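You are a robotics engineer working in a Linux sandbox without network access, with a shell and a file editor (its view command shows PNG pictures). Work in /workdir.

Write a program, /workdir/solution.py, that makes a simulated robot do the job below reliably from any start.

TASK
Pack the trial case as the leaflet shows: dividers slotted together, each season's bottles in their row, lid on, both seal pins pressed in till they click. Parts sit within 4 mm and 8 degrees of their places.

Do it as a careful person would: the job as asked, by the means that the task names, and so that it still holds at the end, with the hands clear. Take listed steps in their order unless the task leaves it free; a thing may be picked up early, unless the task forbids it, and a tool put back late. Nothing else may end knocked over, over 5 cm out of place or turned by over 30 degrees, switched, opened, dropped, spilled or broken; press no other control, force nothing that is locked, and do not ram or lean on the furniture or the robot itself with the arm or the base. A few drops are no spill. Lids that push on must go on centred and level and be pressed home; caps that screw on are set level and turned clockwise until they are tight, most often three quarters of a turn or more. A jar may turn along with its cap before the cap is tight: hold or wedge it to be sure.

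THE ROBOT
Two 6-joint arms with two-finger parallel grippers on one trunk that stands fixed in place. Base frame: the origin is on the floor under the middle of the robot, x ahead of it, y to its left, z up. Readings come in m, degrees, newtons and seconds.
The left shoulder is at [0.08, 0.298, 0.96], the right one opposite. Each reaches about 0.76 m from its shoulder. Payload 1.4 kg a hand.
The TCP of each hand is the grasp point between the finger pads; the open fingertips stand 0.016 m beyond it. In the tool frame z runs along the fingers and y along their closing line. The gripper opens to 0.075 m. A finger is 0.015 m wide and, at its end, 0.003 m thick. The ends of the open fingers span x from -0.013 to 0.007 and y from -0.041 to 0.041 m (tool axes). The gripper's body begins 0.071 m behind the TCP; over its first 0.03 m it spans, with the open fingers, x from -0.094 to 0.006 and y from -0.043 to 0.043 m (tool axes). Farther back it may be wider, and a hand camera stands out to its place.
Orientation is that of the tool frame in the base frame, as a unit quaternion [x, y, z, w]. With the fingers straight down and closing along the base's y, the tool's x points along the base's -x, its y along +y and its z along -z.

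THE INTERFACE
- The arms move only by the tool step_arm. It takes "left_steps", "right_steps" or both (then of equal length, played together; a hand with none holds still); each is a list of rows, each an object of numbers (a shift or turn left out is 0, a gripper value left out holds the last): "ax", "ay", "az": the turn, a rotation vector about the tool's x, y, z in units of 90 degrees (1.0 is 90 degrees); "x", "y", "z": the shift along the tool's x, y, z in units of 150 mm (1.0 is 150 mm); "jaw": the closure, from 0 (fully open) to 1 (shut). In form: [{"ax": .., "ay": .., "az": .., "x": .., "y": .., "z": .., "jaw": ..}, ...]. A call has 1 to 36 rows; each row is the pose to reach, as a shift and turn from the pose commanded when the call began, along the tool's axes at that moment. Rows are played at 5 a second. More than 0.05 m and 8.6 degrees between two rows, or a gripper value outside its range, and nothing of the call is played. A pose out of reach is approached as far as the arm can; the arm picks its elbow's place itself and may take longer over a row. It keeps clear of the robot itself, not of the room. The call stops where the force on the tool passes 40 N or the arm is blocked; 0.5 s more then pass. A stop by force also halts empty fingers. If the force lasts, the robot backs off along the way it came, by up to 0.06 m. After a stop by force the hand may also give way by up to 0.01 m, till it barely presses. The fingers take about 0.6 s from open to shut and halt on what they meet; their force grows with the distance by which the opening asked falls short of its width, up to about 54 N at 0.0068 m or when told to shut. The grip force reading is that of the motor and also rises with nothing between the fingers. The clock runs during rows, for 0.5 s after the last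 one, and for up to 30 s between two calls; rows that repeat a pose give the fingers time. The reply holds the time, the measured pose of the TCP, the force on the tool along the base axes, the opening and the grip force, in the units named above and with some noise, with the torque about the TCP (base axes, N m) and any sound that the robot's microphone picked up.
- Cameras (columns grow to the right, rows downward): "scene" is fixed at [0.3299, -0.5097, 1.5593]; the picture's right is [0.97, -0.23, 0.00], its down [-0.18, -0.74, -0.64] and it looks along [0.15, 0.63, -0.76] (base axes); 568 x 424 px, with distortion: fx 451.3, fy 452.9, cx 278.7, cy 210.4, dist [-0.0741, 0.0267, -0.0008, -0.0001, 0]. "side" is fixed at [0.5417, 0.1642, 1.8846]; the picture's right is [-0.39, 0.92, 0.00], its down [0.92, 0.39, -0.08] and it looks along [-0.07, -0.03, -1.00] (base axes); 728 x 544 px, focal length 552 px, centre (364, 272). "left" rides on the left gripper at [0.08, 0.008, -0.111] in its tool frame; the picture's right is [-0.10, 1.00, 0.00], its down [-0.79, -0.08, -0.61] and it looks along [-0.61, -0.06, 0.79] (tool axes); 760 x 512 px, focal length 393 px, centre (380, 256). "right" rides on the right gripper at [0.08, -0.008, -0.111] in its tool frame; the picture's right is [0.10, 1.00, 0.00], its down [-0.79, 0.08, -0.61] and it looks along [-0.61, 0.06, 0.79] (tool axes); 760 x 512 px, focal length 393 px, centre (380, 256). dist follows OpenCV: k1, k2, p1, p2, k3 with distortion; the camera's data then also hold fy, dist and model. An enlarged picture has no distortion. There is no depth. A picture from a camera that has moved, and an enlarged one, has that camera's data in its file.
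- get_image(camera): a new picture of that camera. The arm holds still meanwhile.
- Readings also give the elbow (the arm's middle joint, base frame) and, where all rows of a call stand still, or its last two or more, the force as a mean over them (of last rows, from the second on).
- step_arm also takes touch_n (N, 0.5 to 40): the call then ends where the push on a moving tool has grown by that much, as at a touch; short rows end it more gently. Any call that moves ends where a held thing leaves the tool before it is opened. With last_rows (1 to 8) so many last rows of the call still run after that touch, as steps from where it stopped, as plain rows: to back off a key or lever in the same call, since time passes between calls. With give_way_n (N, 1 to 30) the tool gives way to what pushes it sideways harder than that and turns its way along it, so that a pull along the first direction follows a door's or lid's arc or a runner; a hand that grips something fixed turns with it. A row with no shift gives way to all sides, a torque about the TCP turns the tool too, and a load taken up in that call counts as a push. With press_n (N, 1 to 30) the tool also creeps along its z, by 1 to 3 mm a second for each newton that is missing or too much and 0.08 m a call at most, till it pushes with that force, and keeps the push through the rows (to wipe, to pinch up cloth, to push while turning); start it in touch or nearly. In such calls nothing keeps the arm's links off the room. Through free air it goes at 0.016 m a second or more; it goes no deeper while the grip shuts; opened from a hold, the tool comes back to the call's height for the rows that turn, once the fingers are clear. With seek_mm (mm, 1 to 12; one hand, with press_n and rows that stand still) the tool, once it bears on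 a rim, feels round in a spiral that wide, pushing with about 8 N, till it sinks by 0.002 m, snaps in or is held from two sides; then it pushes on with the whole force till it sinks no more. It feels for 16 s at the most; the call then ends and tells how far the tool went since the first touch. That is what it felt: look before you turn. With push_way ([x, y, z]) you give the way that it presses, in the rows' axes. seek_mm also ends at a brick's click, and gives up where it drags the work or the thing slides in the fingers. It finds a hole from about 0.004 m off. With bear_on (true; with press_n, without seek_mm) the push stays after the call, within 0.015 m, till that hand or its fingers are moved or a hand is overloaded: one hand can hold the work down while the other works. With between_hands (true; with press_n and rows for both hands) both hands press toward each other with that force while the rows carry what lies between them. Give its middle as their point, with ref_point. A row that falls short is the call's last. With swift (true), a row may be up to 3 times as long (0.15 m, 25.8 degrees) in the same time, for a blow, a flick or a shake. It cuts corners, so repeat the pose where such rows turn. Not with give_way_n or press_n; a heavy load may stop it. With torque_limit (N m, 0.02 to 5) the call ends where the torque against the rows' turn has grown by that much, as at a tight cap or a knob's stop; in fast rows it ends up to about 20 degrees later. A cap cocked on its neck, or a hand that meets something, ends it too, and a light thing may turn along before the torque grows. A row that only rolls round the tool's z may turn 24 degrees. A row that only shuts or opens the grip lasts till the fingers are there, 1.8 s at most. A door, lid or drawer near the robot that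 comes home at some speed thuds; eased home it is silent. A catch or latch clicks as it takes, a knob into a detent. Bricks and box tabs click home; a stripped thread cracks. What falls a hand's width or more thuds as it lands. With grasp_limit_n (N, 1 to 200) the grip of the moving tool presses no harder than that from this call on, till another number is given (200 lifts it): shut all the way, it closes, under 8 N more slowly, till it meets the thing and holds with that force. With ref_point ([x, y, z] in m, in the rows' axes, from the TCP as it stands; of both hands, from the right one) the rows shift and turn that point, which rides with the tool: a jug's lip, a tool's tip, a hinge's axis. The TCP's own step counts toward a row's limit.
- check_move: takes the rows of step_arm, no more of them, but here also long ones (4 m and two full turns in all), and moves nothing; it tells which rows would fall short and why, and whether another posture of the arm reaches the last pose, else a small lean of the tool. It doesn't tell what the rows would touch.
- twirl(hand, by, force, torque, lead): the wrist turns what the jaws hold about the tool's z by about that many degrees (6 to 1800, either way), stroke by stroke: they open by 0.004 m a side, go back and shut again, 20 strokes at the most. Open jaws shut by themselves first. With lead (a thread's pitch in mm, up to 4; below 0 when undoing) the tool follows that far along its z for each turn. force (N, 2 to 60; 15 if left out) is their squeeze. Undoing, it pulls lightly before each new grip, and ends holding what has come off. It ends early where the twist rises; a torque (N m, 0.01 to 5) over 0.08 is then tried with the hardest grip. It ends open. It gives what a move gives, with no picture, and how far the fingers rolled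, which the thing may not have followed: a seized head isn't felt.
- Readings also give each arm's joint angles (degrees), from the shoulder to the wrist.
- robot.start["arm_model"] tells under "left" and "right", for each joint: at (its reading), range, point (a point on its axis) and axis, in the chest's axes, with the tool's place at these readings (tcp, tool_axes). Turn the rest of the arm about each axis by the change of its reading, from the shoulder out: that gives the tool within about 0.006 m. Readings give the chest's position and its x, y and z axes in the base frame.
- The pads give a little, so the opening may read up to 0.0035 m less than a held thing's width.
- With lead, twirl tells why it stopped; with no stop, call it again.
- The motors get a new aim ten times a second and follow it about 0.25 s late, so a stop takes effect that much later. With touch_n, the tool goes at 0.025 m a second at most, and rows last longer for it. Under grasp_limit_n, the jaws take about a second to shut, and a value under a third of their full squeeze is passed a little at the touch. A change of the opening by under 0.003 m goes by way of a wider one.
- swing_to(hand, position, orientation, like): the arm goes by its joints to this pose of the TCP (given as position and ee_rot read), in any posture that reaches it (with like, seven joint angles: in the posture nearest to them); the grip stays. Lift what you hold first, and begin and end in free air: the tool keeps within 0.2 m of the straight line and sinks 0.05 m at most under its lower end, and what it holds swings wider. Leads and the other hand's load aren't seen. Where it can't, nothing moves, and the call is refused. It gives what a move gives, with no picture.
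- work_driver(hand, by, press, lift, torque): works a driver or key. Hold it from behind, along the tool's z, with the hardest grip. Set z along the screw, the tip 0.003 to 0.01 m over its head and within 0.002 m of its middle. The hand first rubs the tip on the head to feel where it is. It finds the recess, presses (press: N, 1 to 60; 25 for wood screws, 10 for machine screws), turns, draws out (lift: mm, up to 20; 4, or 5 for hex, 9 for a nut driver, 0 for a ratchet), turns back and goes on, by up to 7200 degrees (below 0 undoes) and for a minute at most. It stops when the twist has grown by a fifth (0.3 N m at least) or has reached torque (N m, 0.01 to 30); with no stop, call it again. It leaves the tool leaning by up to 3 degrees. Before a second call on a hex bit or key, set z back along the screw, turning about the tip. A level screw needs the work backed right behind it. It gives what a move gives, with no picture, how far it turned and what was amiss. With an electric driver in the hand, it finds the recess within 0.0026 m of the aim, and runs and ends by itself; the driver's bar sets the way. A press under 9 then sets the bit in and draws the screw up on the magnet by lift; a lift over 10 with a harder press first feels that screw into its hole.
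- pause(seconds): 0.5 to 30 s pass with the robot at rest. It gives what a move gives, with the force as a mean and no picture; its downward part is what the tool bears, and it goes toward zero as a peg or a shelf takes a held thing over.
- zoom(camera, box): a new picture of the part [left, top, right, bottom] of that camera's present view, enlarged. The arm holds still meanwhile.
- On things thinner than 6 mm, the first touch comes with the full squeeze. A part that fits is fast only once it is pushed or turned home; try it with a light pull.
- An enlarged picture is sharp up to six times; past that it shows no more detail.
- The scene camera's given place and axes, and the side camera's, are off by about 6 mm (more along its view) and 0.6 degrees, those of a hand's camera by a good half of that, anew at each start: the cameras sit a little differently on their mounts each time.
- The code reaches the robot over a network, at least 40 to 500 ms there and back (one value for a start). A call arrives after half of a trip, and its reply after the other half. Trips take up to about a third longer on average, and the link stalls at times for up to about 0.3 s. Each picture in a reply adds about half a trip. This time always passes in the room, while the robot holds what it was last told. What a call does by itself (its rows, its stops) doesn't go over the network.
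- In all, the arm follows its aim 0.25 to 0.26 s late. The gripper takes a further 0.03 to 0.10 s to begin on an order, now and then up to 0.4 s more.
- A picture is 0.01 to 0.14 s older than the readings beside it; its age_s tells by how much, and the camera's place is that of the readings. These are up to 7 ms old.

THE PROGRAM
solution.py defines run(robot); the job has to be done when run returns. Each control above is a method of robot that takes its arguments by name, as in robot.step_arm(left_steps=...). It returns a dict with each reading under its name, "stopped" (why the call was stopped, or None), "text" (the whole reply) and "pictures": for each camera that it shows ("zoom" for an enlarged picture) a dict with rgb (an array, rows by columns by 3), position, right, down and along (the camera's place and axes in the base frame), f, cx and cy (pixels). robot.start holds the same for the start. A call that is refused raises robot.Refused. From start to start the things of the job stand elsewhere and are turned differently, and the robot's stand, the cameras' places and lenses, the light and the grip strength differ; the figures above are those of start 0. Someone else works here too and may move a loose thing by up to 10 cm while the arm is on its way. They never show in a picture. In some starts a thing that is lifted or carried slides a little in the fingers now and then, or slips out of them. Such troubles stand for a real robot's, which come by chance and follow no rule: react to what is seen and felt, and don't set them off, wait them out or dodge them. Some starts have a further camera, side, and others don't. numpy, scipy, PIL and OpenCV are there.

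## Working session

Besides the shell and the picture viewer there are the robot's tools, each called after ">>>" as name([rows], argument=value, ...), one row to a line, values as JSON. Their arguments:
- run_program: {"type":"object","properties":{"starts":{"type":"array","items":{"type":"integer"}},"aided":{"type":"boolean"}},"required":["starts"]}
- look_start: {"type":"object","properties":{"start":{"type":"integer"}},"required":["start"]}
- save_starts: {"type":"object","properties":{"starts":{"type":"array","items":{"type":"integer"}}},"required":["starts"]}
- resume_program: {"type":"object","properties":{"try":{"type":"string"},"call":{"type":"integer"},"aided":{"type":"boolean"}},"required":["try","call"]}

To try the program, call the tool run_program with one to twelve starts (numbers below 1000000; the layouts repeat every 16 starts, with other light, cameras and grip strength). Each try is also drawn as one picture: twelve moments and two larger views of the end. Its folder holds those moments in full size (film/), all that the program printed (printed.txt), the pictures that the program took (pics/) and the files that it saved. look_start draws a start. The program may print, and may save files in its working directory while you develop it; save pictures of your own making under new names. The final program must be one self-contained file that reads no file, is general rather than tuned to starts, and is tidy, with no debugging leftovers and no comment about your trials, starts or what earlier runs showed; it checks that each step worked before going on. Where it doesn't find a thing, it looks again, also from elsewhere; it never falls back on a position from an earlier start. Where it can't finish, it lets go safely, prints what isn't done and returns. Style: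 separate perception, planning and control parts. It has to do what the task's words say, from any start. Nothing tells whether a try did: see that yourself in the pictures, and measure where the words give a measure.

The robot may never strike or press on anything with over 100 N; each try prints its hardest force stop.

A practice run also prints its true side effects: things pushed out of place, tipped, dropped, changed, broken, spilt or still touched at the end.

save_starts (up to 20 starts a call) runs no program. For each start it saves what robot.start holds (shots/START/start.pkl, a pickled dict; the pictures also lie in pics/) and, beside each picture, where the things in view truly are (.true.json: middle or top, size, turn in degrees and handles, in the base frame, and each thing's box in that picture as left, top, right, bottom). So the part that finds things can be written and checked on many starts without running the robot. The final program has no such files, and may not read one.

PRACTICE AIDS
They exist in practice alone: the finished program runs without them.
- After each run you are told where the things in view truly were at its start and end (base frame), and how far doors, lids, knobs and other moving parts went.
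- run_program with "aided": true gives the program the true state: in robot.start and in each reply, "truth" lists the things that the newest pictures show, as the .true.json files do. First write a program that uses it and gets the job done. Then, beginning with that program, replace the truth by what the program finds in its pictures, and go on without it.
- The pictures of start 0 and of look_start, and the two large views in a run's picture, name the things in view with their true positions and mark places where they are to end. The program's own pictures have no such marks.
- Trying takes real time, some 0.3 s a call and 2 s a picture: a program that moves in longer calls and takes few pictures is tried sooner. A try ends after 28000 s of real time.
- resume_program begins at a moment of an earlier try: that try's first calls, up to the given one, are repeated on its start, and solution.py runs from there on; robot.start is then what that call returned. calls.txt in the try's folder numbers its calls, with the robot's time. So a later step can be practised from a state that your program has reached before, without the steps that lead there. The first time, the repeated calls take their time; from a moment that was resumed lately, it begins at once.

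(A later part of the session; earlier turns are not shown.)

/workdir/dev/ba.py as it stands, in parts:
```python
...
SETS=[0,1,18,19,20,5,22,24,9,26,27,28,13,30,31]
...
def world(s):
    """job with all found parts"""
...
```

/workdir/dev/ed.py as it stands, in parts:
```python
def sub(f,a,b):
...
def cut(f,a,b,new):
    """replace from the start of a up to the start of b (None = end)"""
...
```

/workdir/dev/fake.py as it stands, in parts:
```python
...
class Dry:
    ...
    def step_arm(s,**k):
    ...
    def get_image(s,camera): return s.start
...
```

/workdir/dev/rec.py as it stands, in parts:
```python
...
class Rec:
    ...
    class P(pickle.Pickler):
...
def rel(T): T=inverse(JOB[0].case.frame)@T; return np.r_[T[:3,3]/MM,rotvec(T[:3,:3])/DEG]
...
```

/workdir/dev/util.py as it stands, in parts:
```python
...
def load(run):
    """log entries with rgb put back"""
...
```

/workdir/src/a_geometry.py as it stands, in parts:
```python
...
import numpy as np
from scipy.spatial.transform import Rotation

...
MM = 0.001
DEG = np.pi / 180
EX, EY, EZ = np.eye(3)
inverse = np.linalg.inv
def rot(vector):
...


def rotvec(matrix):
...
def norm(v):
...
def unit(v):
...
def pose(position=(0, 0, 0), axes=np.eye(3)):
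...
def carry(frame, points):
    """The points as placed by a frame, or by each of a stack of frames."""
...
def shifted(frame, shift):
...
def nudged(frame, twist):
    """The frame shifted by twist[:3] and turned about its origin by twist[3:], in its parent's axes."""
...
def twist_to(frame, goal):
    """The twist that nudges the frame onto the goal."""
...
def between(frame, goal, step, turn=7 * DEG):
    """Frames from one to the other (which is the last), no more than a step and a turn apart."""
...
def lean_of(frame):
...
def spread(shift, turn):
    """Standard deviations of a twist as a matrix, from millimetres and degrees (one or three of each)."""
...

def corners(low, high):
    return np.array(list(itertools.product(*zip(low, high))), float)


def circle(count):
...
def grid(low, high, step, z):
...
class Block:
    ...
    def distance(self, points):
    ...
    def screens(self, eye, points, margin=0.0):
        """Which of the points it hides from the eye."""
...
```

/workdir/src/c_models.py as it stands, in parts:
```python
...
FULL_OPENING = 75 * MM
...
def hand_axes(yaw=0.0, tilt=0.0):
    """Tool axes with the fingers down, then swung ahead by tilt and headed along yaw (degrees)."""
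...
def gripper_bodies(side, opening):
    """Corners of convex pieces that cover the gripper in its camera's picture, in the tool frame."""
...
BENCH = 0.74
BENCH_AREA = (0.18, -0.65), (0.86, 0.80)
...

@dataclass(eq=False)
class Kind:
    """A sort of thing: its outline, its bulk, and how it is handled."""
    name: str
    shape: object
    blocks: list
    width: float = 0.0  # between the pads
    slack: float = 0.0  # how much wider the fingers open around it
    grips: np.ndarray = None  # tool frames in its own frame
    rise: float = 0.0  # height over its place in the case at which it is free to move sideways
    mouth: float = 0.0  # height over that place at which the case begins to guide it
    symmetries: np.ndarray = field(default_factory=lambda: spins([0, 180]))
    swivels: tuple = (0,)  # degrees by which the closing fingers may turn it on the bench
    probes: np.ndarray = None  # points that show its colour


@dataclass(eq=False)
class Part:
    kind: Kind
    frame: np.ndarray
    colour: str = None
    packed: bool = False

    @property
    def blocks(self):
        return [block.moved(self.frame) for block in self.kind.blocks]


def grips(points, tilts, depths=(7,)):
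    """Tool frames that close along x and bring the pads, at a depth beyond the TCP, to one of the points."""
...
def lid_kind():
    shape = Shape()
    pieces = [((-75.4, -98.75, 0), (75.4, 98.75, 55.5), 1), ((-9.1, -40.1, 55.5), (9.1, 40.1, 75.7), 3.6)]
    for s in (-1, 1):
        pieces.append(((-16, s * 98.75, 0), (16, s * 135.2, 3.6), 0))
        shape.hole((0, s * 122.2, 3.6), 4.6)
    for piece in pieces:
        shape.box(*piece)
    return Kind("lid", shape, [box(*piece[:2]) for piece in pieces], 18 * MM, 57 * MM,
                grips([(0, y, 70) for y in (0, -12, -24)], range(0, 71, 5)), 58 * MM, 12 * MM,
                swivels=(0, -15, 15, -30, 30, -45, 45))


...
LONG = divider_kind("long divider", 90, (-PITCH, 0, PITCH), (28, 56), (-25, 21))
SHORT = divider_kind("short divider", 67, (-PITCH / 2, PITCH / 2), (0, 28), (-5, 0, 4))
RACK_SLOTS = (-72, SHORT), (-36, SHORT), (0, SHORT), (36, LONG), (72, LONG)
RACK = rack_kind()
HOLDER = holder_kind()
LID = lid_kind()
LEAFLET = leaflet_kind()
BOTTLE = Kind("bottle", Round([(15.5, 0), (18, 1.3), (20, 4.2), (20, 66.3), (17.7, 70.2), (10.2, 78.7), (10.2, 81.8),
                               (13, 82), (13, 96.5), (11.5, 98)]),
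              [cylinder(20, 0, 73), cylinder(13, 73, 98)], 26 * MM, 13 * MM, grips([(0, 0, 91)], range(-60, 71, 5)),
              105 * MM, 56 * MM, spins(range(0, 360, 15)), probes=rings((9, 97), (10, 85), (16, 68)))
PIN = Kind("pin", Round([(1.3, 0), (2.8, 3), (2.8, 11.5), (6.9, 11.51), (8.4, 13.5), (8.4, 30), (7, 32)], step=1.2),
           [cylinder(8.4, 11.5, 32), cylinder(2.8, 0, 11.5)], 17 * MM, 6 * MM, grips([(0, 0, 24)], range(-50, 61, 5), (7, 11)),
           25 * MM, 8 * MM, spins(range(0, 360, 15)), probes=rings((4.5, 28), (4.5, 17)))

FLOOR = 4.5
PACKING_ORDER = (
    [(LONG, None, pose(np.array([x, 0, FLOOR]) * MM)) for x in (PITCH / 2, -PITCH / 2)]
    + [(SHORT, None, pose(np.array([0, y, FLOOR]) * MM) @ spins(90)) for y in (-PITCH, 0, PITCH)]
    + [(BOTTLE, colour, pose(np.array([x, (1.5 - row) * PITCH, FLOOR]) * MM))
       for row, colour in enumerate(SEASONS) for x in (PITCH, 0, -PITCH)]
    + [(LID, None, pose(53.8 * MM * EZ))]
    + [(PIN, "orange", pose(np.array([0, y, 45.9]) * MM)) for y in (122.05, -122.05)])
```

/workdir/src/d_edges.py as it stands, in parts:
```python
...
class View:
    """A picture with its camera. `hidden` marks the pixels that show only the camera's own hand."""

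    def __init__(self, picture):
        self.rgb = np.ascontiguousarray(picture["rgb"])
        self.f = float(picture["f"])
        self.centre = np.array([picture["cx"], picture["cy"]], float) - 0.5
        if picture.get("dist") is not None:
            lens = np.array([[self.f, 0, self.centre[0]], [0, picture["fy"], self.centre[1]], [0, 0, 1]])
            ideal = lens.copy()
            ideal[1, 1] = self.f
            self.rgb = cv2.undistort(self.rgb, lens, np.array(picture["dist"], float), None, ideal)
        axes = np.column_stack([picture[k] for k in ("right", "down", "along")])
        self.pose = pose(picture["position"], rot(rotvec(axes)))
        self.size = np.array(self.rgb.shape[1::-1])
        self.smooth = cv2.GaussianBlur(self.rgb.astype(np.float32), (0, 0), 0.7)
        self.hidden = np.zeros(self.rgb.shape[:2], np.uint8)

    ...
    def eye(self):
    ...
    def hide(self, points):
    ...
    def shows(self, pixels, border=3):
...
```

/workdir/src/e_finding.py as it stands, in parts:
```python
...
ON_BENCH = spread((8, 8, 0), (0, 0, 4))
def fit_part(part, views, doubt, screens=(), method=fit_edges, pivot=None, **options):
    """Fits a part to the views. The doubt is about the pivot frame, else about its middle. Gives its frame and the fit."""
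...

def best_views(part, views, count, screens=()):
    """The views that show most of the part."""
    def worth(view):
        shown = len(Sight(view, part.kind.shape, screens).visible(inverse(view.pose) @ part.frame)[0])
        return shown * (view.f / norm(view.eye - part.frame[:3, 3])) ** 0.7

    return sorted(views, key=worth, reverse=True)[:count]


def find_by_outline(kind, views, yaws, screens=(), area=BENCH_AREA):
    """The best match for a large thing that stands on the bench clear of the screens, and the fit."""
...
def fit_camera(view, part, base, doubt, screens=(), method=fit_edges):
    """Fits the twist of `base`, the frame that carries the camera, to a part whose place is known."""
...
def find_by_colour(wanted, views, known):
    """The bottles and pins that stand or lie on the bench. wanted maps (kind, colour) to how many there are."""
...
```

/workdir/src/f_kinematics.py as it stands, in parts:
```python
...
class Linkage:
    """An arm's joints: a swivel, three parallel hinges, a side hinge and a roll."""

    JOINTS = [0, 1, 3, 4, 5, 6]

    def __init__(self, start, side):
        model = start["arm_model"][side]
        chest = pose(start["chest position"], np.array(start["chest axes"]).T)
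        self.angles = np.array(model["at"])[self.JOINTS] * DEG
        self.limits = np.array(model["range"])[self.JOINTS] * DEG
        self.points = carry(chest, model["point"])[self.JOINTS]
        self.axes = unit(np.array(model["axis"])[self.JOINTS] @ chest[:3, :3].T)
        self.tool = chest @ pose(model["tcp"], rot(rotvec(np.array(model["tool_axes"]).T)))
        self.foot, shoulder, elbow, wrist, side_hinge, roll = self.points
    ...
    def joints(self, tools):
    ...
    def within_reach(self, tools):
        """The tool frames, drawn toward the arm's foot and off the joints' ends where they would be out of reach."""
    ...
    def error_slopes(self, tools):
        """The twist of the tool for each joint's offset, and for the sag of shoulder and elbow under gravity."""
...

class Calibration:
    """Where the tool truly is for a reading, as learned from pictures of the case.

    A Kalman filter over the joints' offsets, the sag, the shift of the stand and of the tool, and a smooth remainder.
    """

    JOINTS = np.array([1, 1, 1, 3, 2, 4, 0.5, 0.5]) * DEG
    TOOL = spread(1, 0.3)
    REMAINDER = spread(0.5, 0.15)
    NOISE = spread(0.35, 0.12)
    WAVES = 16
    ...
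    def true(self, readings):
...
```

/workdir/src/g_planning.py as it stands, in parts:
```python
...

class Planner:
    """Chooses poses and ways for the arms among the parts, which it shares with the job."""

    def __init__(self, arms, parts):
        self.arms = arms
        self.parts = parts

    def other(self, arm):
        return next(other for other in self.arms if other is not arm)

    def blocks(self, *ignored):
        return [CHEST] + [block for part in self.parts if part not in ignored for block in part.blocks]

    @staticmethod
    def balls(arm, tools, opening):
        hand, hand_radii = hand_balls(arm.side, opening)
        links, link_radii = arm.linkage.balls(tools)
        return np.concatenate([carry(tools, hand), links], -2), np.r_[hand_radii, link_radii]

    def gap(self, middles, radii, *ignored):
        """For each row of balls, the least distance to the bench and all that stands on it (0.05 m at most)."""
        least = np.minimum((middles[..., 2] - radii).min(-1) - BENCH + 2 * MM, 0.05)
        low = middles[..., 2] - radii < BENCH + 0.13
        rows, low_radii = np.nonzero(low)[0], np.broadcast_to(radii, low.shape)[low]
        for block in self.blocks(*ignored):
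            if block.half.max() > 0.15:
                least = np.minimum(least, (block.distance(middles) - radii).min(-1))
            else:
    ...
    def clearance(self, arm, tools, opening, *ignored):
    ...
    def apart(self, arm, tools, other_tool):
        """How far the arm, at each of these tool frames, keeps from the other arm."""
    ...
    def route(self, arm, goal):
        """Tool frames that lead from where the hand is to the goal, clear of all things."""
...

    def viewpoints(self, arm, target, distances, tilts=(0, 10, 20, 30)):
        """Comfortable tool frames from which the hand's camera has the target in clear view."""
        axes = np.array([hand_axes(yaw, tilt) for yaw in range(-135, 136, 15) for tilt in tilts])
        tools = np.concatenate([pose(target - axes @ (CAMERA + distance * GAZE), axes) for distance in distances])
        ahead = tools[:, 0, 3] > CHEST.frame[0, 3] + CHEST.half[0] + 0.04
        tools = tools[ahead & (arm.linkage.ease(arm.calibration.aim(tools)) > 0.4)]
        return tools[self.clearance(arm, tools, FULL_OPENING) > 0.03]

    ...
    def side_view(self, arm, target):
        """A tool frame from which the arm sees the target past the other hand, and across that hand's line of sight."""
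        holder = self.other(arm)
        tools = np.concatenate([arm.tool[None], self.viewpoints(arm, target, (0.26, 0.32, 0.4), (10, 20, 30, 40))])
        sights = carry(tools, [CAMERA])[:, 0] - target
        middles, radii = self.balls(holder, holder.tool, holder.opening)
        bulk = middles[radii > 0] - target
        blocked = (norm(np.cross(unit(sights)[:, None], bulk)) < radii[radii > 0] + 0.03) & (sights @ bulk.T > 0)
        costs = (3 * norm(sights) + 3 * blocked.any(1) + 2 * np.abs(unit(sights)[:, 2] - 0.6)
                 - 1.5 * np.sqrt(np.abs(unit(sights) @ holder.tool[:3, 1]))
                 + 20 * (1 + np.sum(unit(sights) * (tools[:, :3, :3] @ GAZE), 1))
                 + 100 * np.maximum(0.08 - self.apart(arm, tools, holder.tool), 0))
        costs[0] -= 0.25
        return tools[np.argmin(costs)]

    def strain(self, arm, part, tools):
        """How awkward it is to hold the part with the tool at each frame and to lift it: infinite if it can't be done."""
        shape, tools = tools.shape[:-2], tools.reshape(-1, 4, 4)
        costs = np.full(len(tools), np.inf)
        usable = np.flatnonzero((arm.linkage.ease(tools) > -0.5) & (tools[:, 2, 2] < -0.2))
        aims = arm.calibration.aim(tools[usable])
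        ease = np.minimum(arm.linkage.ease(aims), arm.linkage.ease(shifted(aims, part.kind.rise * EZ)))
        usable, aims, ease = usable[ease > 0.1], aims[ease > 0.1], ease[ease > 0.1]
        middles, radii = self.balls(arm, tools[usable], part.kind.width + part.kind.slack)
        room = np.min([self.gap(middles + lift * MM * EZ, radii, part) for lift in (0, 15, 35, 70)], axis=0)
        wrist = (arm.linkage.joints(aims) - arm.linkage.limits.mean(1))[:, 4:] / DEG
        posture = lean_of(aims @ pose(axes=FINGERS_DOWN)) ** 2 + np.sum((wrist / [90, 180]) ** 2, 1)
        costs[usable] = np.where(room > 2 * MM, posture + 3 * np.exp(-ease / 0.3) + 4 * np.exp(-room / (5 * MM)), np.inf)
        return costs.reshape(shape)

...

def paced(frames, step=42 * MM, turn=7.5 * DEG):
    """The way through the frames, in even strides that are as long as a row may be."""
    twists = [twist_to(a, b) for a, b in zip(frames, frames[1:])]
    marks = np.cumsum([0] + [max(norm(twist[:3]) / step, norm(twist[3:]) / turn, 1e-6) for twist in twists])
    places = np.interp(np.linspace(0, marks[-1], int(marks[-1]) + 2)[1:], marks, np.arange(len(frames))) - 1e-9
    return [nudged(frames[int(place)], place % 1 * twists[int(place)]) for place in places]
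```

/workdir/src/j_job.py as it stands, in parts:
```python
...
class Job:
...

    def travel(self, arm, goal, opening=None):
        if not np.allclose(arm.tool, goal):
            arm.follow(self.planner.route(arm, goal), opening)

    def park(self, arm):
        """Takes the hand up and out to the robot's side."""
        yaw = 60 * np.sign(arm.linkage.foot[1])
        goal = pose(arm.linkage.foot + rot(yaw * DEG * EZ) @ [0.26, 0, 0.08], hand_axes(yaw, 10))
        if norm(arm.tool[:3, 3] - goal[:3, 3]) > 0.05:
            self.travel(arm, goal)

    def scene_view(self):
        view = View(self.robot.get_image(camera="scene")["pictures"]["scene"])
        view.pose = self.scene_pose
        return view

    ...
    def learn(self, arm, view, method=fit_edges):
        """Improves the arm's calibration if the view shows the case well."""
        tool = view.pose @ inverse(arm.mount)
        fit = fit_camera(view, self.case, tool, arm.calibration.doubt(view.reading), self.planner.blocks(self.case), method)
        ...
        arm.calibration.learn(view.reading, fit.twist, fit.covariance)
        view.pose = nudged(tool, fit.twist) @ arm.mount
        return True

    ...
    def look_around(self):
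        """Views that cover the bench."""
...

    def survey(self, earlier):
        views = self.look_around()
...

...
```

View /workdir/tmp/a.png

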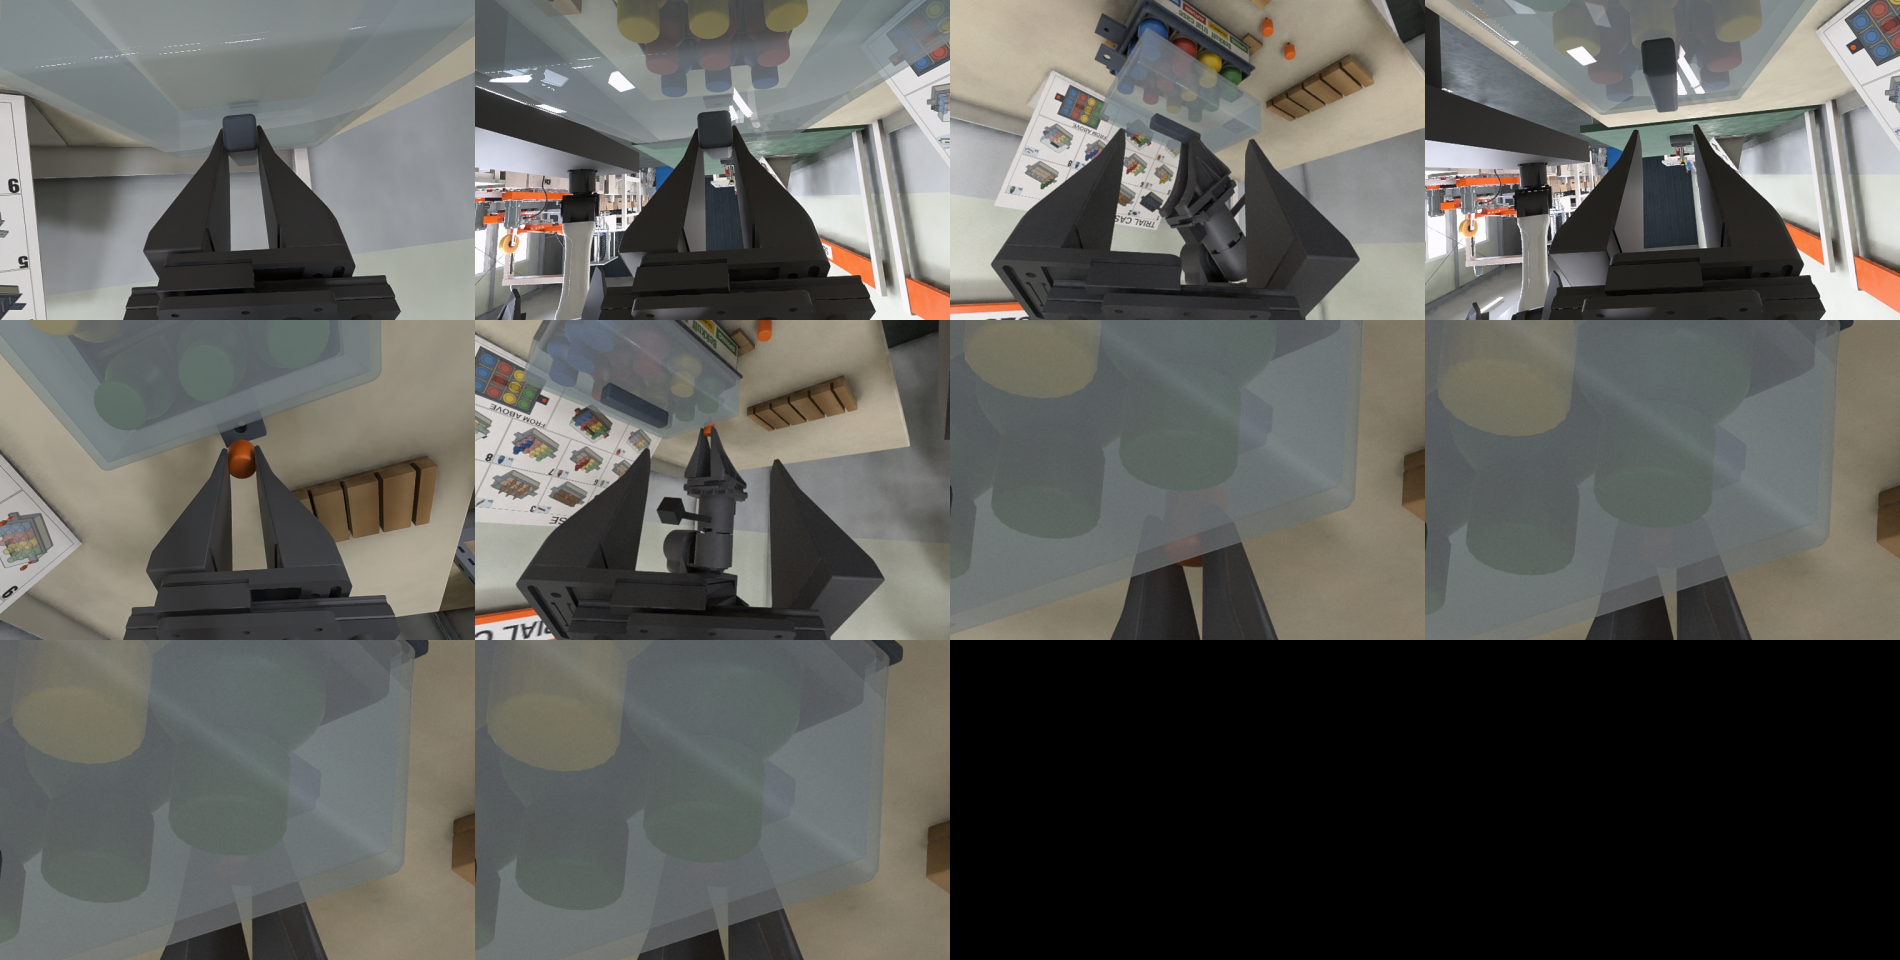

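```bash
cd /workdir/dev && cp -r ../src ../bak/src_0220 && python3 - <<'E'
from ed import *
# ---- models
sub('src/c_models.py','''    probes: np.ndarray = None  # points that show its colour
''','''    probes: np.ndarray = None  # points that show its colour
    weight: float = 0.0
''')
sub('src/c_models.py','''-30, 30, -45, 45))''','''-30, 30, -45, 45), weight=1.9)''')
sub('src/c_models.py','''(10, 85), (16, 68)))''','''(10, 85), (16, 68)), weight=1.2)''')
sub('src/a_geometry.py','''def corners(''','''def twist_map(origin, frame):
    """The matrix that gives a twist about a point as a twist about the frame, in the frame's axes."""
    back = frame[:3, :3].T
    return np.block([[back, back @ np.cross(frame[:3, 3] - origin, np.eye(3))], [np.zeros((3, 3)), back]])


def corners(''')
# ---- perception
sub('src/d_edges.py','''"""A picture with its camera. `hidden` marks the pixels that show only the camera's own hand."""''','''"""A picture with its camera's pose and that pose's covariance. `hidden` marks the pixels that show the robot."""''')
sub('src/d_edges.py','''        self.size = np.array(self.rgb''','''        self.covariance = spread(2, 0.15) ** 2
        self.size = np.array(self.rgb''')
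sub('src/e_finding.py','''def best_views(''','''def locate(part, views, doubt, screens, pivot=None):
    """The part's frame from a search in each view, weighed by how well its camera is placed; None if none shows it."""
    if pivot is None:
        pivot = pose(part.blocks[0].frame[:3, 3])
    prior = inverse(doubt @ doubt.T)
    weights, pulls = [], []
    for view in views:
        fit = fit_part(part, [view], doubt, screens, search_edges, pivot)[1]
        if fit.support > 0.58:
            weight, carried = inverse(fit.covariance), twist_map(view.eye, pivot)
            blur = inverse(np.eye(6) + (weight - prior) @ carried @ view.covariance @ carried.T)
            weights.append(blur @ (weight - prior))
            pulls.append(blur @ weight @ fit.twist)
    if not weights:
        return None
    return pivot @ nudged(np.eye(4), np.linalg.solve(prior + sum(weights), sum(pulls))) @ inverse(pivot) @ part.frame


def best_views(''')
# ---- kinematics
sub('src/f_kinematics.py','''    JOINTS = [0, 1, 3, 4, 5, 6]
''','''    JOINTS = [0, 1, 3, 4, 5, 6]
    STIFFNESS = np.array([80, 80, 80, 11, 11, 11])  # N m per radian
''')
sub('src/f_kinematics.py','''

class Calibration:''','''
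    def give(self, tools):
        """The twist by which the tool yields to an upward force of one newton."""
        slopes = self.error_slopes(tools)[..., :6]
        return np.sum(slopes * slopes[..., 2:3, :] / self.STIFFNESS, -1)


class Calibration:''')
# ---- planning
sub('src/g_planning.py','''        costs = (3 * norm(sights) + 3 * blocked.any(1) + 2''','''        screened = [block.screens(target, target + sights, 5 * MM) for block in self.blocks(holder.load)]
        costs = (3 * norm(sights) + 3 * (blocked.any(1) | np.any(screened, 0)) + 2''')
cut('src/g_planning.py','    def strain(self','''

def paced(''','''    def strain(self, arm, part, tools, steadiness):
        """How awkward it is to hold the part with the tool at each frame and to lift it: infinite if it can't be done.

        Steadiness weighs how far the wrist is from standing over the TCP, which makes it yield sideways to a push.
        """
        shape, tools = tools.shape[:-2], tools.reshape(-1, 4, 4)
        costs = np.full(len(tools), np.inf)
        usable = np.flatnonzero((arm.linkage.ease(tools) > -0.5) & (tools[:, 2, 2] < -0.2))
        aims = arm.calibration.aim(tools[usable])
        ease = np.minimum(arm.linkage.ease(aims), arm.linkage.ease(shifted(aims, part.kind.rise * EZ)))
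        usable, aims, ease = usable[ease > 0.1], aims[ease > 0.1], ease[ease > 0.1]
        middles, radii = self.balls(arm, tools[usable], part.kind.width + part.kind.slack)
        room = np.min([self.gap(middles + lift * MM * EZ, radii, part) for lift in (0, 15, 35, 70)], axis=0)
        wrist = (arm.linkage.joints(aims) - arm.linkage.limits.mean(1))[:, 4:] / DEG
        slant = np.arccos(aims[:, 2, :3] @ unit(arm.linkage.crossing))
        posture = steadiness * slant ** 2 + np.sum((wrist / [90, 180]) ** 2, 1)
        costs[usable] = np.where(room > 2 * MM, posture + 3 * np.exp(-ease / 0.3) + 4 * np.exp(-room / (5 * MM)), np.inf)
        return costs.reshape(shape)

    def grip_options(self, arm, part, frame, steadiness, swivels=(0,)):
        """For each grip on the part at this frame: the least strain, and the tool frame that has it."""
        tools = frame @ part.kind.symmetries @ part.kind.grips[:, None]
        tools = np.concatenate([nudged(tools, np.r_[0, 0, 0, swivel * DEG * EZ]) for swivel in swivels], 1)
        costs = self.strain(arm, part, tools, steadiness) + np.repeat(np.abs(swivels) / 40, len(part.kind.symmetries))
        return costs.min(1), tools[np.arange(len(tools)), costs.argmin(1)]

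    def direct_move(self, part, start, goal):
        """The easiest way to take the part from one frame to the other in one grip."""
        moves = []
        for arm in self.arms:
            pick_costs, picks = self.grip_options(arm, part, start, 1, part.kind.swivels)
            place_costs, places = self.grip_options(arm, part, goal, 3)
            best = np.argmin(pick_costs + place_costs)
            hold = inverse(part.kind.grips[best])
            moves.append(Move(pick_costs[best] + place_costs[best], part, arm, inverse(start) @ picks[best], hold,
                              places[best] @ hold))
        return min(moves)

    def resting_places(self, part):
        """Frames at which the part may be set down for a while: in its stand, or on free spots of the bench."""
        if part.kind in STANDS:
            stand, places = STANDS[part.kind]
            frames = next(other for other in self.parts if other.kind is stand).frame @ pose(np.array(places) * MM)
            taken = np.array([other.frame[:3, 3] for other in self.parts if other.kind is part.kind and other is not part])
            return [frame for frame in frames if norm(taken.reshape(-1, 3) - frame[:3, 3]).min(initial=1) > 20 * MM]
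        spots = grid(*BENCH_AREA, 20 * MM, BENCH)
        spots = spots[self.ground.find_simplex(spots[:, :2]) >= 0]
        room = np.min([block.distance(spots + 10 * MM * EZ) for block in self.blocks(part)], axis=0)
        room -= max(norm(block.frame[:2, 3]) + block.half[:2].max() for block in part.kind.blocks)
        reach = np.array([norm((spots - arm.linkage.foot)[:, :2]) for arm in self.arms])
        worth = np.where(room > 25 * MM, 2 * np.minimum(room, 0.07) - reach.max(0) - reach.min(0), -np.inf)
        frames = []
        while np.isfinite(worth.max()) and len(frames) < 8:
            frames.append(pose(spots[np.argmax(worth)]))
            worth[norm(spots - frames[-1][:3, 3]) < 0.07] = -np.inf
        return frames

    def move_aside(self, part, goal):
        """The first of two moves that take the part to the goal by way of a resting place, with the cost of both."""
        moves = [Move(np.inf, part)]
        for rest in self.resting_places(part):
            moves.append(self.direct_move(part, part.frame, rest))
            moves[-1].final = False
            if np.isfinite(moves[-1].cost):
                moves[-1].cost = 0.6 * moves[-1].cost + self.direct_move(part, rest, goal).cost + 1
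        return min(moves)

    def next_move(self, kind, colour, goal):
        """The easiest move that brings a loose part of this kind and colour to the goal, or nearer to it."""
        parts = [part for part in self.parts if part.kind is kind and part.colour == colour and not part.packed]
        moves = [Move(np.inf)] + [self.direct_move(part, part.frame, goal) for part in parts]
        if min(moves).cost > 4:
            moves += [self.move_aside(part, goal) for part in parts]
        return min(moves)

    def pick_strain(self, part):
        return min(self.grip_options(arm, part, part.frame, 1)[0].min() for arm in self.arms)

    def shut_in(self, case):
        """The bottles and pins that will be hard to get at once the case stands full, each with that strain."""
        lid = Part(LID, case.frame @ LID_PLACE)
        later = Planner(self.arms, [part for part in self.parts if part.kind.grips is None] + [lid])
        strains = {part: later.pick_strain(part) for part in self.parts if part.kind.probes is not None
                   and not part.packed and norm(part.frame[:3, 3] - case.frame[:3, 3]) < 0.27}
        return {part: strain for part, strain in strains.items() if strain > 3}
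''')
cut('src/g_planning.py','''@dataclass
class Move:''','class Planner:','''@dataclass
class Move:
    """One pick and place."""
    cost: float
    part: Part = None
    arm: object = None
    approach: np.ndarray = None  # the tool in the part's frame, before the fingers shut
    hold: np.ndarray = None  # the part in the tool's frame, once they have
    goal: np.ndarray = None
    final: bool = True

    def __lt__(self, other):
        return self.cost < other.cost


''')
sub('src/g_planning.py','''        self.parts = parts
''','''        self.parts = parts
        self.ground = None  # triangles between the things as first found, where there is sure to be bench
''')
sub('src/a_geometry.py','from scipy.spatial.transform','from scipy.spatial import Delaunay\nfrom scipy.spatial.transform')
sub('src/c_models.py','''FLOOR = 4.5
''','''STANDS = {PIN: (HOLDER, [(0, -28, 6.5), (0, 28, 6.5)]),
          **{kind: (RACK, [(x, 0, 6) for x, _ in RACK_SLOTS]) for kind in (LONG, SHORT)}}
FLOOR = 4.2
LID_PLACE = pose(53.8 * MM * EZ)
''')
sub('src/c_models.py','''(LID, None, pose(53.8 * MM * EZ))''','''(LID, None, LID_PLACE)''')
E
cat > ../src/h_control.py <<'E'
# ======================================================================================
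# Control
# ======================================================================================


class Mishap(Exception):
    """A step went wrong; it may be tried again."""


class Missing(Mishap):
    """A part isn't where it should be, so the bench needs a new look."""


class Arm:
    """One arm with its gripper and camera. Tool frames are true ones; readings and commands are the motors' own."""

    def __init__(self, robot, side, readings):
        self.robot, self.side, self.readings = robot, side, readings
        self.linkage = Linkage(robot.start, side)
        self.calibration = Calibration(self.linkage, 20)
        self.command = self.reading
        self.mount = inverse(self.reading) @ View(robot.start["pictures"][side]).pose
        self.load = None
        self.hold = np.eye(4)

    def read(self, name):
        return self.readings[f"{self.side}_{name}"]

    @property
    def reading(self):
        return pose(self.read("position"), Rotation.from_quat(self.read("ee_rot")).as_matrix())

    @property
    def tool(self):
        return self.calibration.true(self.reading)

    @property
    def opening(self):
        return self.read("width")

    @property
    def load_points(self):
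        """Points on the held part's bulk, in the tool frame."""
        lattice = np.array(list(itertools.product((-1, 0, 1), (-1, -0.5, 0, 0.5, 1), (-1, 1))))
        return np.vstack([carry(self.hold @ block.frame, lattice * (block.half - 0.2 * block.radius * (EX + EY)))
                          for block in self.load.kind.blocks])

    @property
    def weight(self):
        return self.load.kind.weight if self.load else 0.0

    @property
    def push(self):
        """The force with which hand and load bear down, judged by how far the soft arm is bent."""
        return (self.reading[2, 3] - self.command[2, 3]) / self.linkage.give(self.reading)[2] + self.weight

    def aim(self, tools):
        return self.linkage.within_reach(self.calibration.aim(tools))

    def bearing(self, readings, force):
        """The commands at which the arm comes to these readings while it bears down with a force."""
        return self.linkage.within_reach(nudged(readings, (self.weight - force) * self.linkage.give(readings)))

    def play(self, commands, opening=None):
        """Sends the commanded frames as rows, and notes what became of the load."""
        frames = [self.command, *commands]
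        frames = [frame for a, b in zip(frames, frames[1:]) for frame in between(a, b, 48 * MM, 8.4 * DEG)] + frames[-1:]
        for first in range(0, len(frames), 36):
            chunk = np.array(frames[first:first + 36])
            steps = inverse(self.command) @ chunk
            numbers = np.c_[steps[:, :3, 3] / 0.15, rotvec(steps[:, :3, :3]) / (90 * DEG)]
            rows = [dict(zip(("x", "y", "z", "ax", "ay", "az"), row)) for row in numbers.tolist()]
            if opening is not None:
                rows[0]["jaw"] = float(np.clip(1 - opening / FULL_OPENING, 0, 1))
            reply = self.robot.step_arm(**{f"{self.side}_steps": rows})
            self.readings.update(reply)
            self.command = self.reading if reply["stopped"] else chunk[-1]
            part = self.load
            if part and self.opening < 0.25 * part.kind.width:
                self.load = None
                raise Missing(f"the {part.kind.name} left the fingers")
            if part:
                part.frame = self.tool @ self.hold
                part.clicked |= any(sound in str(reply.get("heard")) for sound in ("snap", "click"))
            if reply["stopped"]:
                raise Mishap(f"the {self.side} arm {reply['stopped']}")

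    def follow(self, tools, opening=None):
        """Moves through free air."""
        aims = self.aim(np.array(tools))
        self.play(self.bearing(aims, 0), opening)
        lag = twist_to(self.reading, aims[-1])
        if norm(lag[:3]) > 14 * MM or norm(lag[3:]) > 3 * DEG:
            self.command = self.reading

    def head_for(self, tool, step=10 * MM):
        """Goes straight for the frame, allowing for how far the arm now rests off its command."""
        goal = self.linkage.within_reach(nudged(self.command, twist_to(self.reading, self.aim(tool))))
        self.play(between(self.command, goal, step, 3 * DEG))

    def settle(self, tool, tolerance=1.3 * MM):
        """Brings the hand onto the frame, in spite of the joints' friction. Its height matters less."""
        for _ in range(5):
            miss = twist_to(self.tool, tool)
            if norm(miss * [1, 1, 0.5, 0.08, 0.08, 0.08]) < tolerance:
                break
            self.head_for(tool)

    def rise(self, height):
        self.follow(between(self.tool, shifted(self.tool, height * EZ), 10 * MM))

    def lower(self, tool, force):
        """Goes down past the frame in short stages, till something bears the hand. Gives the height that is left."""
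        free = self.push
        for _ in range(14):
            left = self.tool[2, 3] - tool[2, 3]
            if left < -MM or self.push - free > min(force, 1 + 0.8 * max(left, 0) / MM):
                break
            self.head_for(shifted(tool, max(left - 14 * MM, -4 * MM) * EZ), 5 * MM)
        return self.tool[2, 3] - tool[2, 3]

    def insert(self, tool, mouth, force):
        """Lowers the load into its seat from over the mouth; where it catches, backs off and tries a little aside."""
        height = mouth
        for aside in np.vstack([np.zeros((2, 3)), 1.5 * MM * circle(4), 3 * MM * circle(6)]):
            self.settle(shifted(tool, aside + (height + 4 * MM) * EZ))
            height = self.lower(shifted(tool, aside), force)
            if height < 4 * MM:
                return True
            self.rise(4 * MM)
        return False

    def press_home(self):
        """Bears straight down on the load, harder and harder till it clicks, and eases off again."""
        seat = self.reading
        for force in range(4, 29, 4):
            drift = twist_to(self.reading, seat) * [1, 1, 0, 1, 1, 1]
            self.play([nudged(self.command, 0.7 * drift + (self.push - force) * self.linkage.give(seat))])
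            if self.load.clicked or seat[2, 3] - self.reading[2, 3] > 9 * MM:
                break
        self.play(between(self.command, self.reading, 15 * MM))

    def set_fingers(self, opening):
        self.play([self.command], opening)

    def look(self, box=None):
        """A picture from the hand's camera, or an enlarged part of one."""
        if box is None:
            view = View(self.robot.get_image(camera=self.side)["pictures"][self.side])
        else:
            view = View(self.robot.zoom(camera=self.side, box=box)["pictures"]["zoom"])
        view.reading, view.opening = self.reading, self.opening
        return self.placed(view)

    def placed(self, view):
        """The hand's view with its true camera pose and with the gripper masked out."""
        tool, doubt = self.calibration.true(view.reading), self.calibration.doubt(view.reading)
        self.set_camera(view, tool, doubt @ doubt.T)
        view.hidden[:] = 0
        for body in gripper_bodies(self.side, view.opening):
            view.hide(carry(tool, body))
        return view

    def set_camera(self, view, tool, covariance):
        view.pose = tool @ self.mount
        carried = twist_map(tool[:3, 3], pose(view.eye))
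        view.covariance = carried @ covariance @ carried.T
E
python3 - <<'E'
from ed import *
sub('src/c_models.py','''    packed: bool = False
''','''    packed: bool = False
    clicked: bool = False
''')
sub('src/j_job.py','''        view.pose = nudged(tool, fit.twist) @ arm.mount
''','''        arm.set_camera(view, nudged(tool, fit.twist), fit.covariance)
''')
cut('src/j_job.py','    def travel(','    def park(','''    def travel(self, arm, goal, opening=None):
        """Takes the hand to the goal over all things, after parking the other hand if that is in the way."""
        if np.allclose(arm.tool, goal):
            return
        other, way = self.planner.other(arm), self.planner.route(arm, goal)
        if not other.load and self.planner.apart(arm, np.array(way + [shifted(goal, -0.08 * EZ)]), other.tool).min() < 0.05:
            other.follow(self.planner.route(other, self.planner.parking(other)))
            way = self.planner.route(arm, goal)
        arm.follow(way, opening)

''')
cut('src/j_job.py','    def park(','    def scene_view','''    def park(self, arm):
        goal = self.planner.parking(arm)
        if norm(arm.tool[:3, 3] - goal[:3, 3]) > 0.05:
            self.travel(arm, goal)

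''')
sub('src/g_planning.py','''    def viewpoints(''','''    @staticmethod
    def parking(arm):
        """A tool frame high up at the robot's side."""
        yaw = 60 * np.sign(arm.linkage.foot[1])
        return pose(arm.linkage.foot + rot(yaw * DEG * EZ) @ [0.26, 0, 0.08], hand_axes(yaw, 10))

    def viewpoints(''')
cut('src/j_job.py','    def survey(self',None,'''    def find_fixtures(self, views):
        scene = views[-1]
        fit = fit_camera(scene, self.case, scene.pose, spread(7, 0.6), method=search_edges)
        scene.pose = self.scene_pose = nudged(scene.pose, fit.twist)
        leaflet = self.first(LEAFLET)
        leaflet.frame, _ = fit_part(leaflet, best_views(leaflet, views, 4), ON_BENCH, method=search_edges)
        front = carry(self.case.frame, [(-0.2, -0.05, 0), (-0.1, 0.05, 0)])
        for kind, area in ((RACK, BENCH_AREA), (HOLDER, front)):
            part, fit = find_by_outline(kind, views, range(-10, 11, 5), self.planner.blocks(), area)
            self.parts.append(part)
        self.parts += [Part(kind, self.first(RACK).frame @ pose((x * MM, 0, 6 * MM))) for x, kind in RACK_SLOTS]

    def survey(self, earlier=()):
        views = self.look_around() + [self.scene_view()]
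        if earlier:
            self.find_fixtures(views)
        self.parts[:] = [part for part in self.parts if part.packed or part.kind not in (LID, BOTTLE, PIN)]
        wanted = collections.Counter((kind, colour) for kind, colour, _ in self.open_steps())
        if wanted[LID, None]:
            self.parts.append(find_by_outline(LID, views, range(0, 180, 7), self.planner.blocks())[0])
        wanted = {key: count for key, count in wanted.items() if key[1]}
        self.parts += find_by_colour(wanted, [*earlier, *views[:-1]], self.parts)
        if earlier:
            self.planner.ground = Delaunay([part.frame[:2, 3] for part in self.parts])
        self.shut_in = self.planner.shut_in(self.case)

    def open_steps(self):
        return PACKING_ORDER[sum(part.packed for part in self.parts):]

    def look(self, arm):
        """A picture from the hand's camera, with the other hand masked out, and placed by the case if that shows."""
        view, other = arm.look(), self.planner.other(arm)
        for body in gripper_bodies(other.side, other.opening):
            view.hide(carry(other.tool, body))
        for middle, radius in zip(*self.planner.balls(other, other.tool, other.opening)):
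            if radius:
                view.hide(middle + radius * circle(8) @ view.pose[:3, :3].T)
        self.learn(arm, view)
        return view

    def sight(self, part, arms, doubt, pivot=None):
        """Measures the part's frame with the cameras of these arms."""
        frame = locate(part, [self.look(arm) for arm in arms], doubt, self.planner.blocks(part), pivot)
        if frame is None:
            raise Missing(f"the {part.kind.name} doesn't show where it should be")
        part.frame = frame

    def grasp(self, move):
        arm, part, kind = move.arm, move.part, move.part.kind
        self.travel(arm, shifted(part.frame @ move.approach, 45 * MM * EZ), kind.width + kind.slack)
        self.sight(part, [arm], spread((6, 6, 3), (0.5, 0.5, 3)))
        tool = part.frame @ move.approach
        arm.settle(shifted(tool, 24 * MM * EZ), 2 * MM)
        arm.settle(tool)
        arm.set_fingers(0)
        if not max(kind.width - 4 * MM, MM) < arm.opening < kind.width + 2 * MM:
            arm.set_fingers(kind.width + kind.slack)
            raise Missing(f"the fingers missed the {kind.name}")
        arm.load, arm.hold = part, move.hold

    def release(self, arm):
        kind, arm.load = arm.load.kind, None
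        arm.set_fingers(kind.width + min(kind.slack, 14 * MM))
        arm.rise(40 * MM)

    def place(self, move):
        arm, other, part, kind = move.arm, self.planner.other(move.arm), move.part, move.part.kind

        def tool(height):
            return shifted(move.goal, height * EZ) @ inverse(arm.hold)

        self.travel(arm, tool(kind.rise + 5 * MM))
        self.travel(other, self.planner.side_view(other, part.frame[:3, 3]), FULL_OPENING)
        self.sight(part, self.arms, spread((4, 2, 4), (1.5, 5, 1.5)), arm.tool)
        arm.hold = inverse(arm.tool) @ part.frame
        arm.settle(tool(kind.rise), 2 * MM)
        if not arm.insert(tool(0), kind.mouth, 6 - 2 * kind.weight):
            raise Mishap(f"the {kind.name} doesn't go in")
        self.release(arm)
        self.sight(part, self.arms, spread(2, 1.5))

    def seal(self, pin, goal):
        """Takes the pin that stands in its hole in the steadiest grip, and presses it in."""
        move = self.planner.direct_move(pin, pin.frame, goal)
        self.grasp(move)
        move.arm.press_home()
        self.release(move.arm)
        self.sight(pin, [move.arm], spread(2, 1.5))
        if not pin.clicked:
            raise Mishap("the pin didn't click")

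    def advance(self):
        """Makes the next move of the packing order."""
        kind, colour, place = self.open_steps()[0]
        goal = self.case.frame @ place
        move = self.early_move() or self.planner.next_move(kind, colour, goal)
        if not np.isfinite(move.cost):
            raise Missing(f"there is no {kind.name} within reach")
        self.grasp(move)
        move.arm.rise(30 * MM)
        self.place(move)
        if move.final:
            if kind is PIN and not move.part.clicked:
                self.seal(move.part, goal)
            if norm(carry(move.part.frame - goal, kind.blocks[0].frame[:3, 3])) > 4 * MM or lean_of(move.part.frame) > 6 * DEG:
                raise Mishap(f"the {kind.name} isn't seated")
            move.part.packed = True

    def early_move(self):
        """A move that fetches a part from behind the case while that is still easy, if there is one."""
        for part, later in self.shut_in.items():
            if self.planner.pick_strain(part) < later - 1:
                place = next(place for _, colour, place in self.open_steps() if colour == part.colour)
                move = self.planner.move_aside(part, self.case.frame @ place)
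                if np.isfinite(move.cost):
                    del self.shut_in[part]
                    return move
        return None
''')
E
./build.sh; cat > t6.py <<'E'
from ba import *
import sys
def desc(a,T):
    R=T[:3,:3]; hd=np.cross(R[:,1],EZ); h=np.degrees(np.arctan2(hd[1],hd[0])); t=np.degrees(np.arctan2(R[:,2]@unit(hd),-R[2,2]))
    return f"h{h:.0f} t{t:.0f} e{a.linkage.ease(a.calibration.aim(T)):.1f}"
if __name__=='__main__':
  for s in SETS[int(sys.argv[1])::2] if len(sys.argv)<3 else map(int,sys.argv[2:]):
    job,views=world(s); P=job.planner; t=time.time(); out=[f'== {s}']; C=job.case.frame; job.parts.append(Part(HOLDER,C@pose((-.15,0,0))))
    P.ground=Delaunay([p.frame[:2,3] for p in job.parts]); job.shut_in=P.shut_in(job.case); rel=lambda T:((inverse(C)@T)[:3,3]/MM).round().astype(int)
    while job.open_steps():
        kind,col,G=job.open_steps()[0]; G=C@G
        e=job.early_move(); m=e or P.next_move(kind,col,G); p=m.part
        if m.cost>99:
            p=next(p for p in job.parts if p.kind is kind and p.colour==col and not p.packed); out.append(f'FAIL {kind.name} {rel(p.frame)} {p.frame[:3,2].round(1)} {P.pick_strain(p)}'); p.frame=G; p.packed=True; continue
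        kind=p.kind; o=kind.width+kind.slack
        if m.cost>4.5 or not m.final:
            out.append(f"{'EARLY ' if e else ''}{kind.name[:5]} {p.colour} {rel(p.frame)} {m.arm.side} {m.cost:.1f} pick {desc(m.arm,p.frame@m.approach)} c{P.clearance(m.arm,(p.frame@m.approach)[None],o,p)[0]/MM:.0f} place {desc(m.arm,m.goal@inverse(m.hold))} c{P.clearance(m.arm,(m.goal@inverse(m.hold))[None],o,p)[0]/MM:.0f} {'' if m.final else rel(m.goal)}")
        p.frame=m.goal; p.packed=m.final; job.shut_in.pop(p,None)
        if kind is PIN and m.final:
            m=P.direct_move(p,p.frame,G); out[0]+=f" seal {m.arm.side[0]} {m.cost:.1f} {desc(m.arm,p.frame@m.approach)} c{P.clearance(m.arm,(p.frame@m.approach)[None],o,p)[0]/MM:.0f}"
    print('\n'.join(out),f'{time.time()-t:.0f}s',flush=True)
E
export OMP_NUM_THREADS=1; timeout 550 python3 t6.py 0 > ../tmp/o0.txt 2>&1 & timeout 550 python3 t6.py 1 > ../tmp/o1.txt 2>&1; wait; cat ../tmp/o0.txt ../tmp/o1.txt
```

```text
== 0 seal l 2.6 h90 t-0 e0.9 c8 seal r 4.4 h45 t40 e1.1 c4
EARLY bottl green [167 -53   0] left 2.8 pick h-15 t55 e1.0 c36 place h15 t55 e1.3 c39 [-96 168   0]
lid None [165 323   0] left 6.8 pick h55 t65 e0.5 c25 place h-90 t65 e2.2 c25 [-178 -292    0] 17s
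== 18 seal l 2.2 h74 t-0 e1.5 c8 seal r 3.5 h74 t30 e1.2 c5
lid None [220 360   0] left 4.8 pick h45 t60 e0.5 c38 place h-90 t60 e2.5 c38 [-145 -277    0] 18s
== 20 seal l 2.2 h75 t0 e1.6 c9 seal l 2.6 h-90 t10 e0.9 c7 18s
== 22 seal l 2.4 h75 t-0 e1.1 c8 seal r 3.7 h75 t30 e1.1 c5
EARLY pin orange [114  13   0] left 5.0 pick h0 t30 e0.4 c6 place h-15 t30 e2.0 c5 [-150   28    6]
lid None [165 352   0] left 4.9 pick h-21 t55 e0.8 c50 place h-90 t55 e1.5 c14  19s
== 9 seal l 2.4 h89 t-0 e1.2 c8
EARLY bottl green [142   4   0] left 2.6 pick h-15 t50 e1.4 c36 place h-0 t50 e1.7 c36 [-65 164   0]
lid None [234 371   0] left 5.4 pick h12 t65 e0.6 c22 place h-91 t65 e1.1 c11 
FAIL pin [-146  146    8] [ 0. -1.  0.] inf 51s
== 27 seal l 2.2 h75 t0 e1.2 c9 seal r 4.1 h60 t35 e1.1 c5
EARLY bottl red [166 -83   0] left 3.4 pick h-15 t55 e1.0 c37 place h15 t55 e2.5 c33 [ 26 162   0]
bottl green [ -39 -529    0] right 1.8 pick h-15 t25 e2.9 c50 place h30 t25 e1.8 c34 [ -53 -178    0] 20s
== 13 seal l 2.9 h90 t0 e0.8 c8 seal r 3.8 h60 t35 e1.7 c5
pin orange [-36 171   0] left 5.2 pick h30 t10 e1.7 c21 place h-60 t10 e2.1 c7 [-150  -28    6] 18s
== 31 seal l 2.8 h105 t0 e0.9 c8 seal r 4.0 h60 t35 e1.0 c5
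bottl green [  -3 -334    0] right 2.1 pick h15 t25 e2.1 c50 place h30 t25 e2.7 c50 [-129 -319    0]
bottl yellow [-174 -532    0] right 2.8 pick h-15 t15 e2.2 c50 place h15 t15 e2.7 c50 [-129 -319    0]
bottl yellow [ 178 -138    0] right 4.5 pick h30 t70 e0.6 c32 place h60 t70 e1.4 c23 [-128  141    0]
bottl red [167  15   0] left 4.1 pick h-45 t65 e0.9 c11 place h-45 t65 e1.6 c46 [-148 -139    0]
lid None [238 362   0] left 6.9 pick h11 t65 e0.2 c25 place h-90 t65 e2.2 c25 [-149 -299    0] 37s
== 1 seal l 1.9 h76 t0 e2.1 c8 seal l 1.8 h-74 t0 e1.8 c8 14s
== 19 seal l 2.1 h75 t0 e1.9 c9 seal l 3.0 h-90 t10 e0.7 c7 13s
== 5 seal l 2.5 h90 t0 e1.0 c8 seal r 4.1 h45 t40 e1.5 c4
EARLY bottl blue [171 -39   0] left 3.6 pick h-15 t60 e1.1 c27 place h-0 t60 e1.2 c19 [-73 159   0]
lid None [207 345   0] left 4.9 pick h29 t60 e0.7 c26 place h-90 t60 e1.0 c11 
pin orange [ -51 -357    8] right 9.8 pick h25 t40 e2.3 c2 place h165 t-50 e1.0 c7 [-150  -28    6] 20s
== 24 seal l 2.2 h75 t0 e1.6 c8 seal l 2.5 h-90 t10 e1.0 c7
lid None [170 376   0] left 4.7 pick h-10 t60 e0.7 c38 place h-90 t60 e2.2 c38 [-161 -253    0] 17s
== 26 seal l 2.0 h75 t0 e1.5 c9 seal l 2.8 h-90 t10 e0.9 c7
lid None [231 353   0] left 5.0 pick h-2 t65 e0.6 c25 place h-90 t65 e2.3 c25 [-124 -304    0] 16s
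== 28 seal l 1.9 h75 t0 e2.0 c9 seal l 3.1 h-90 t10 e0.7 c7 22s
== 30 seal l 2.6 h105 t-0 e1.0 c8 seal r 4.4 h45 t40 e1.1 c4
bottl green [ -53 -557    0] right 1.3 pick h-15 t20 e2.7 c50 place h30 t20 e1.8 c35 [-103 -207    0]
FAIL lid [220 364   0] [0. 0. 1.] inf 13s
```

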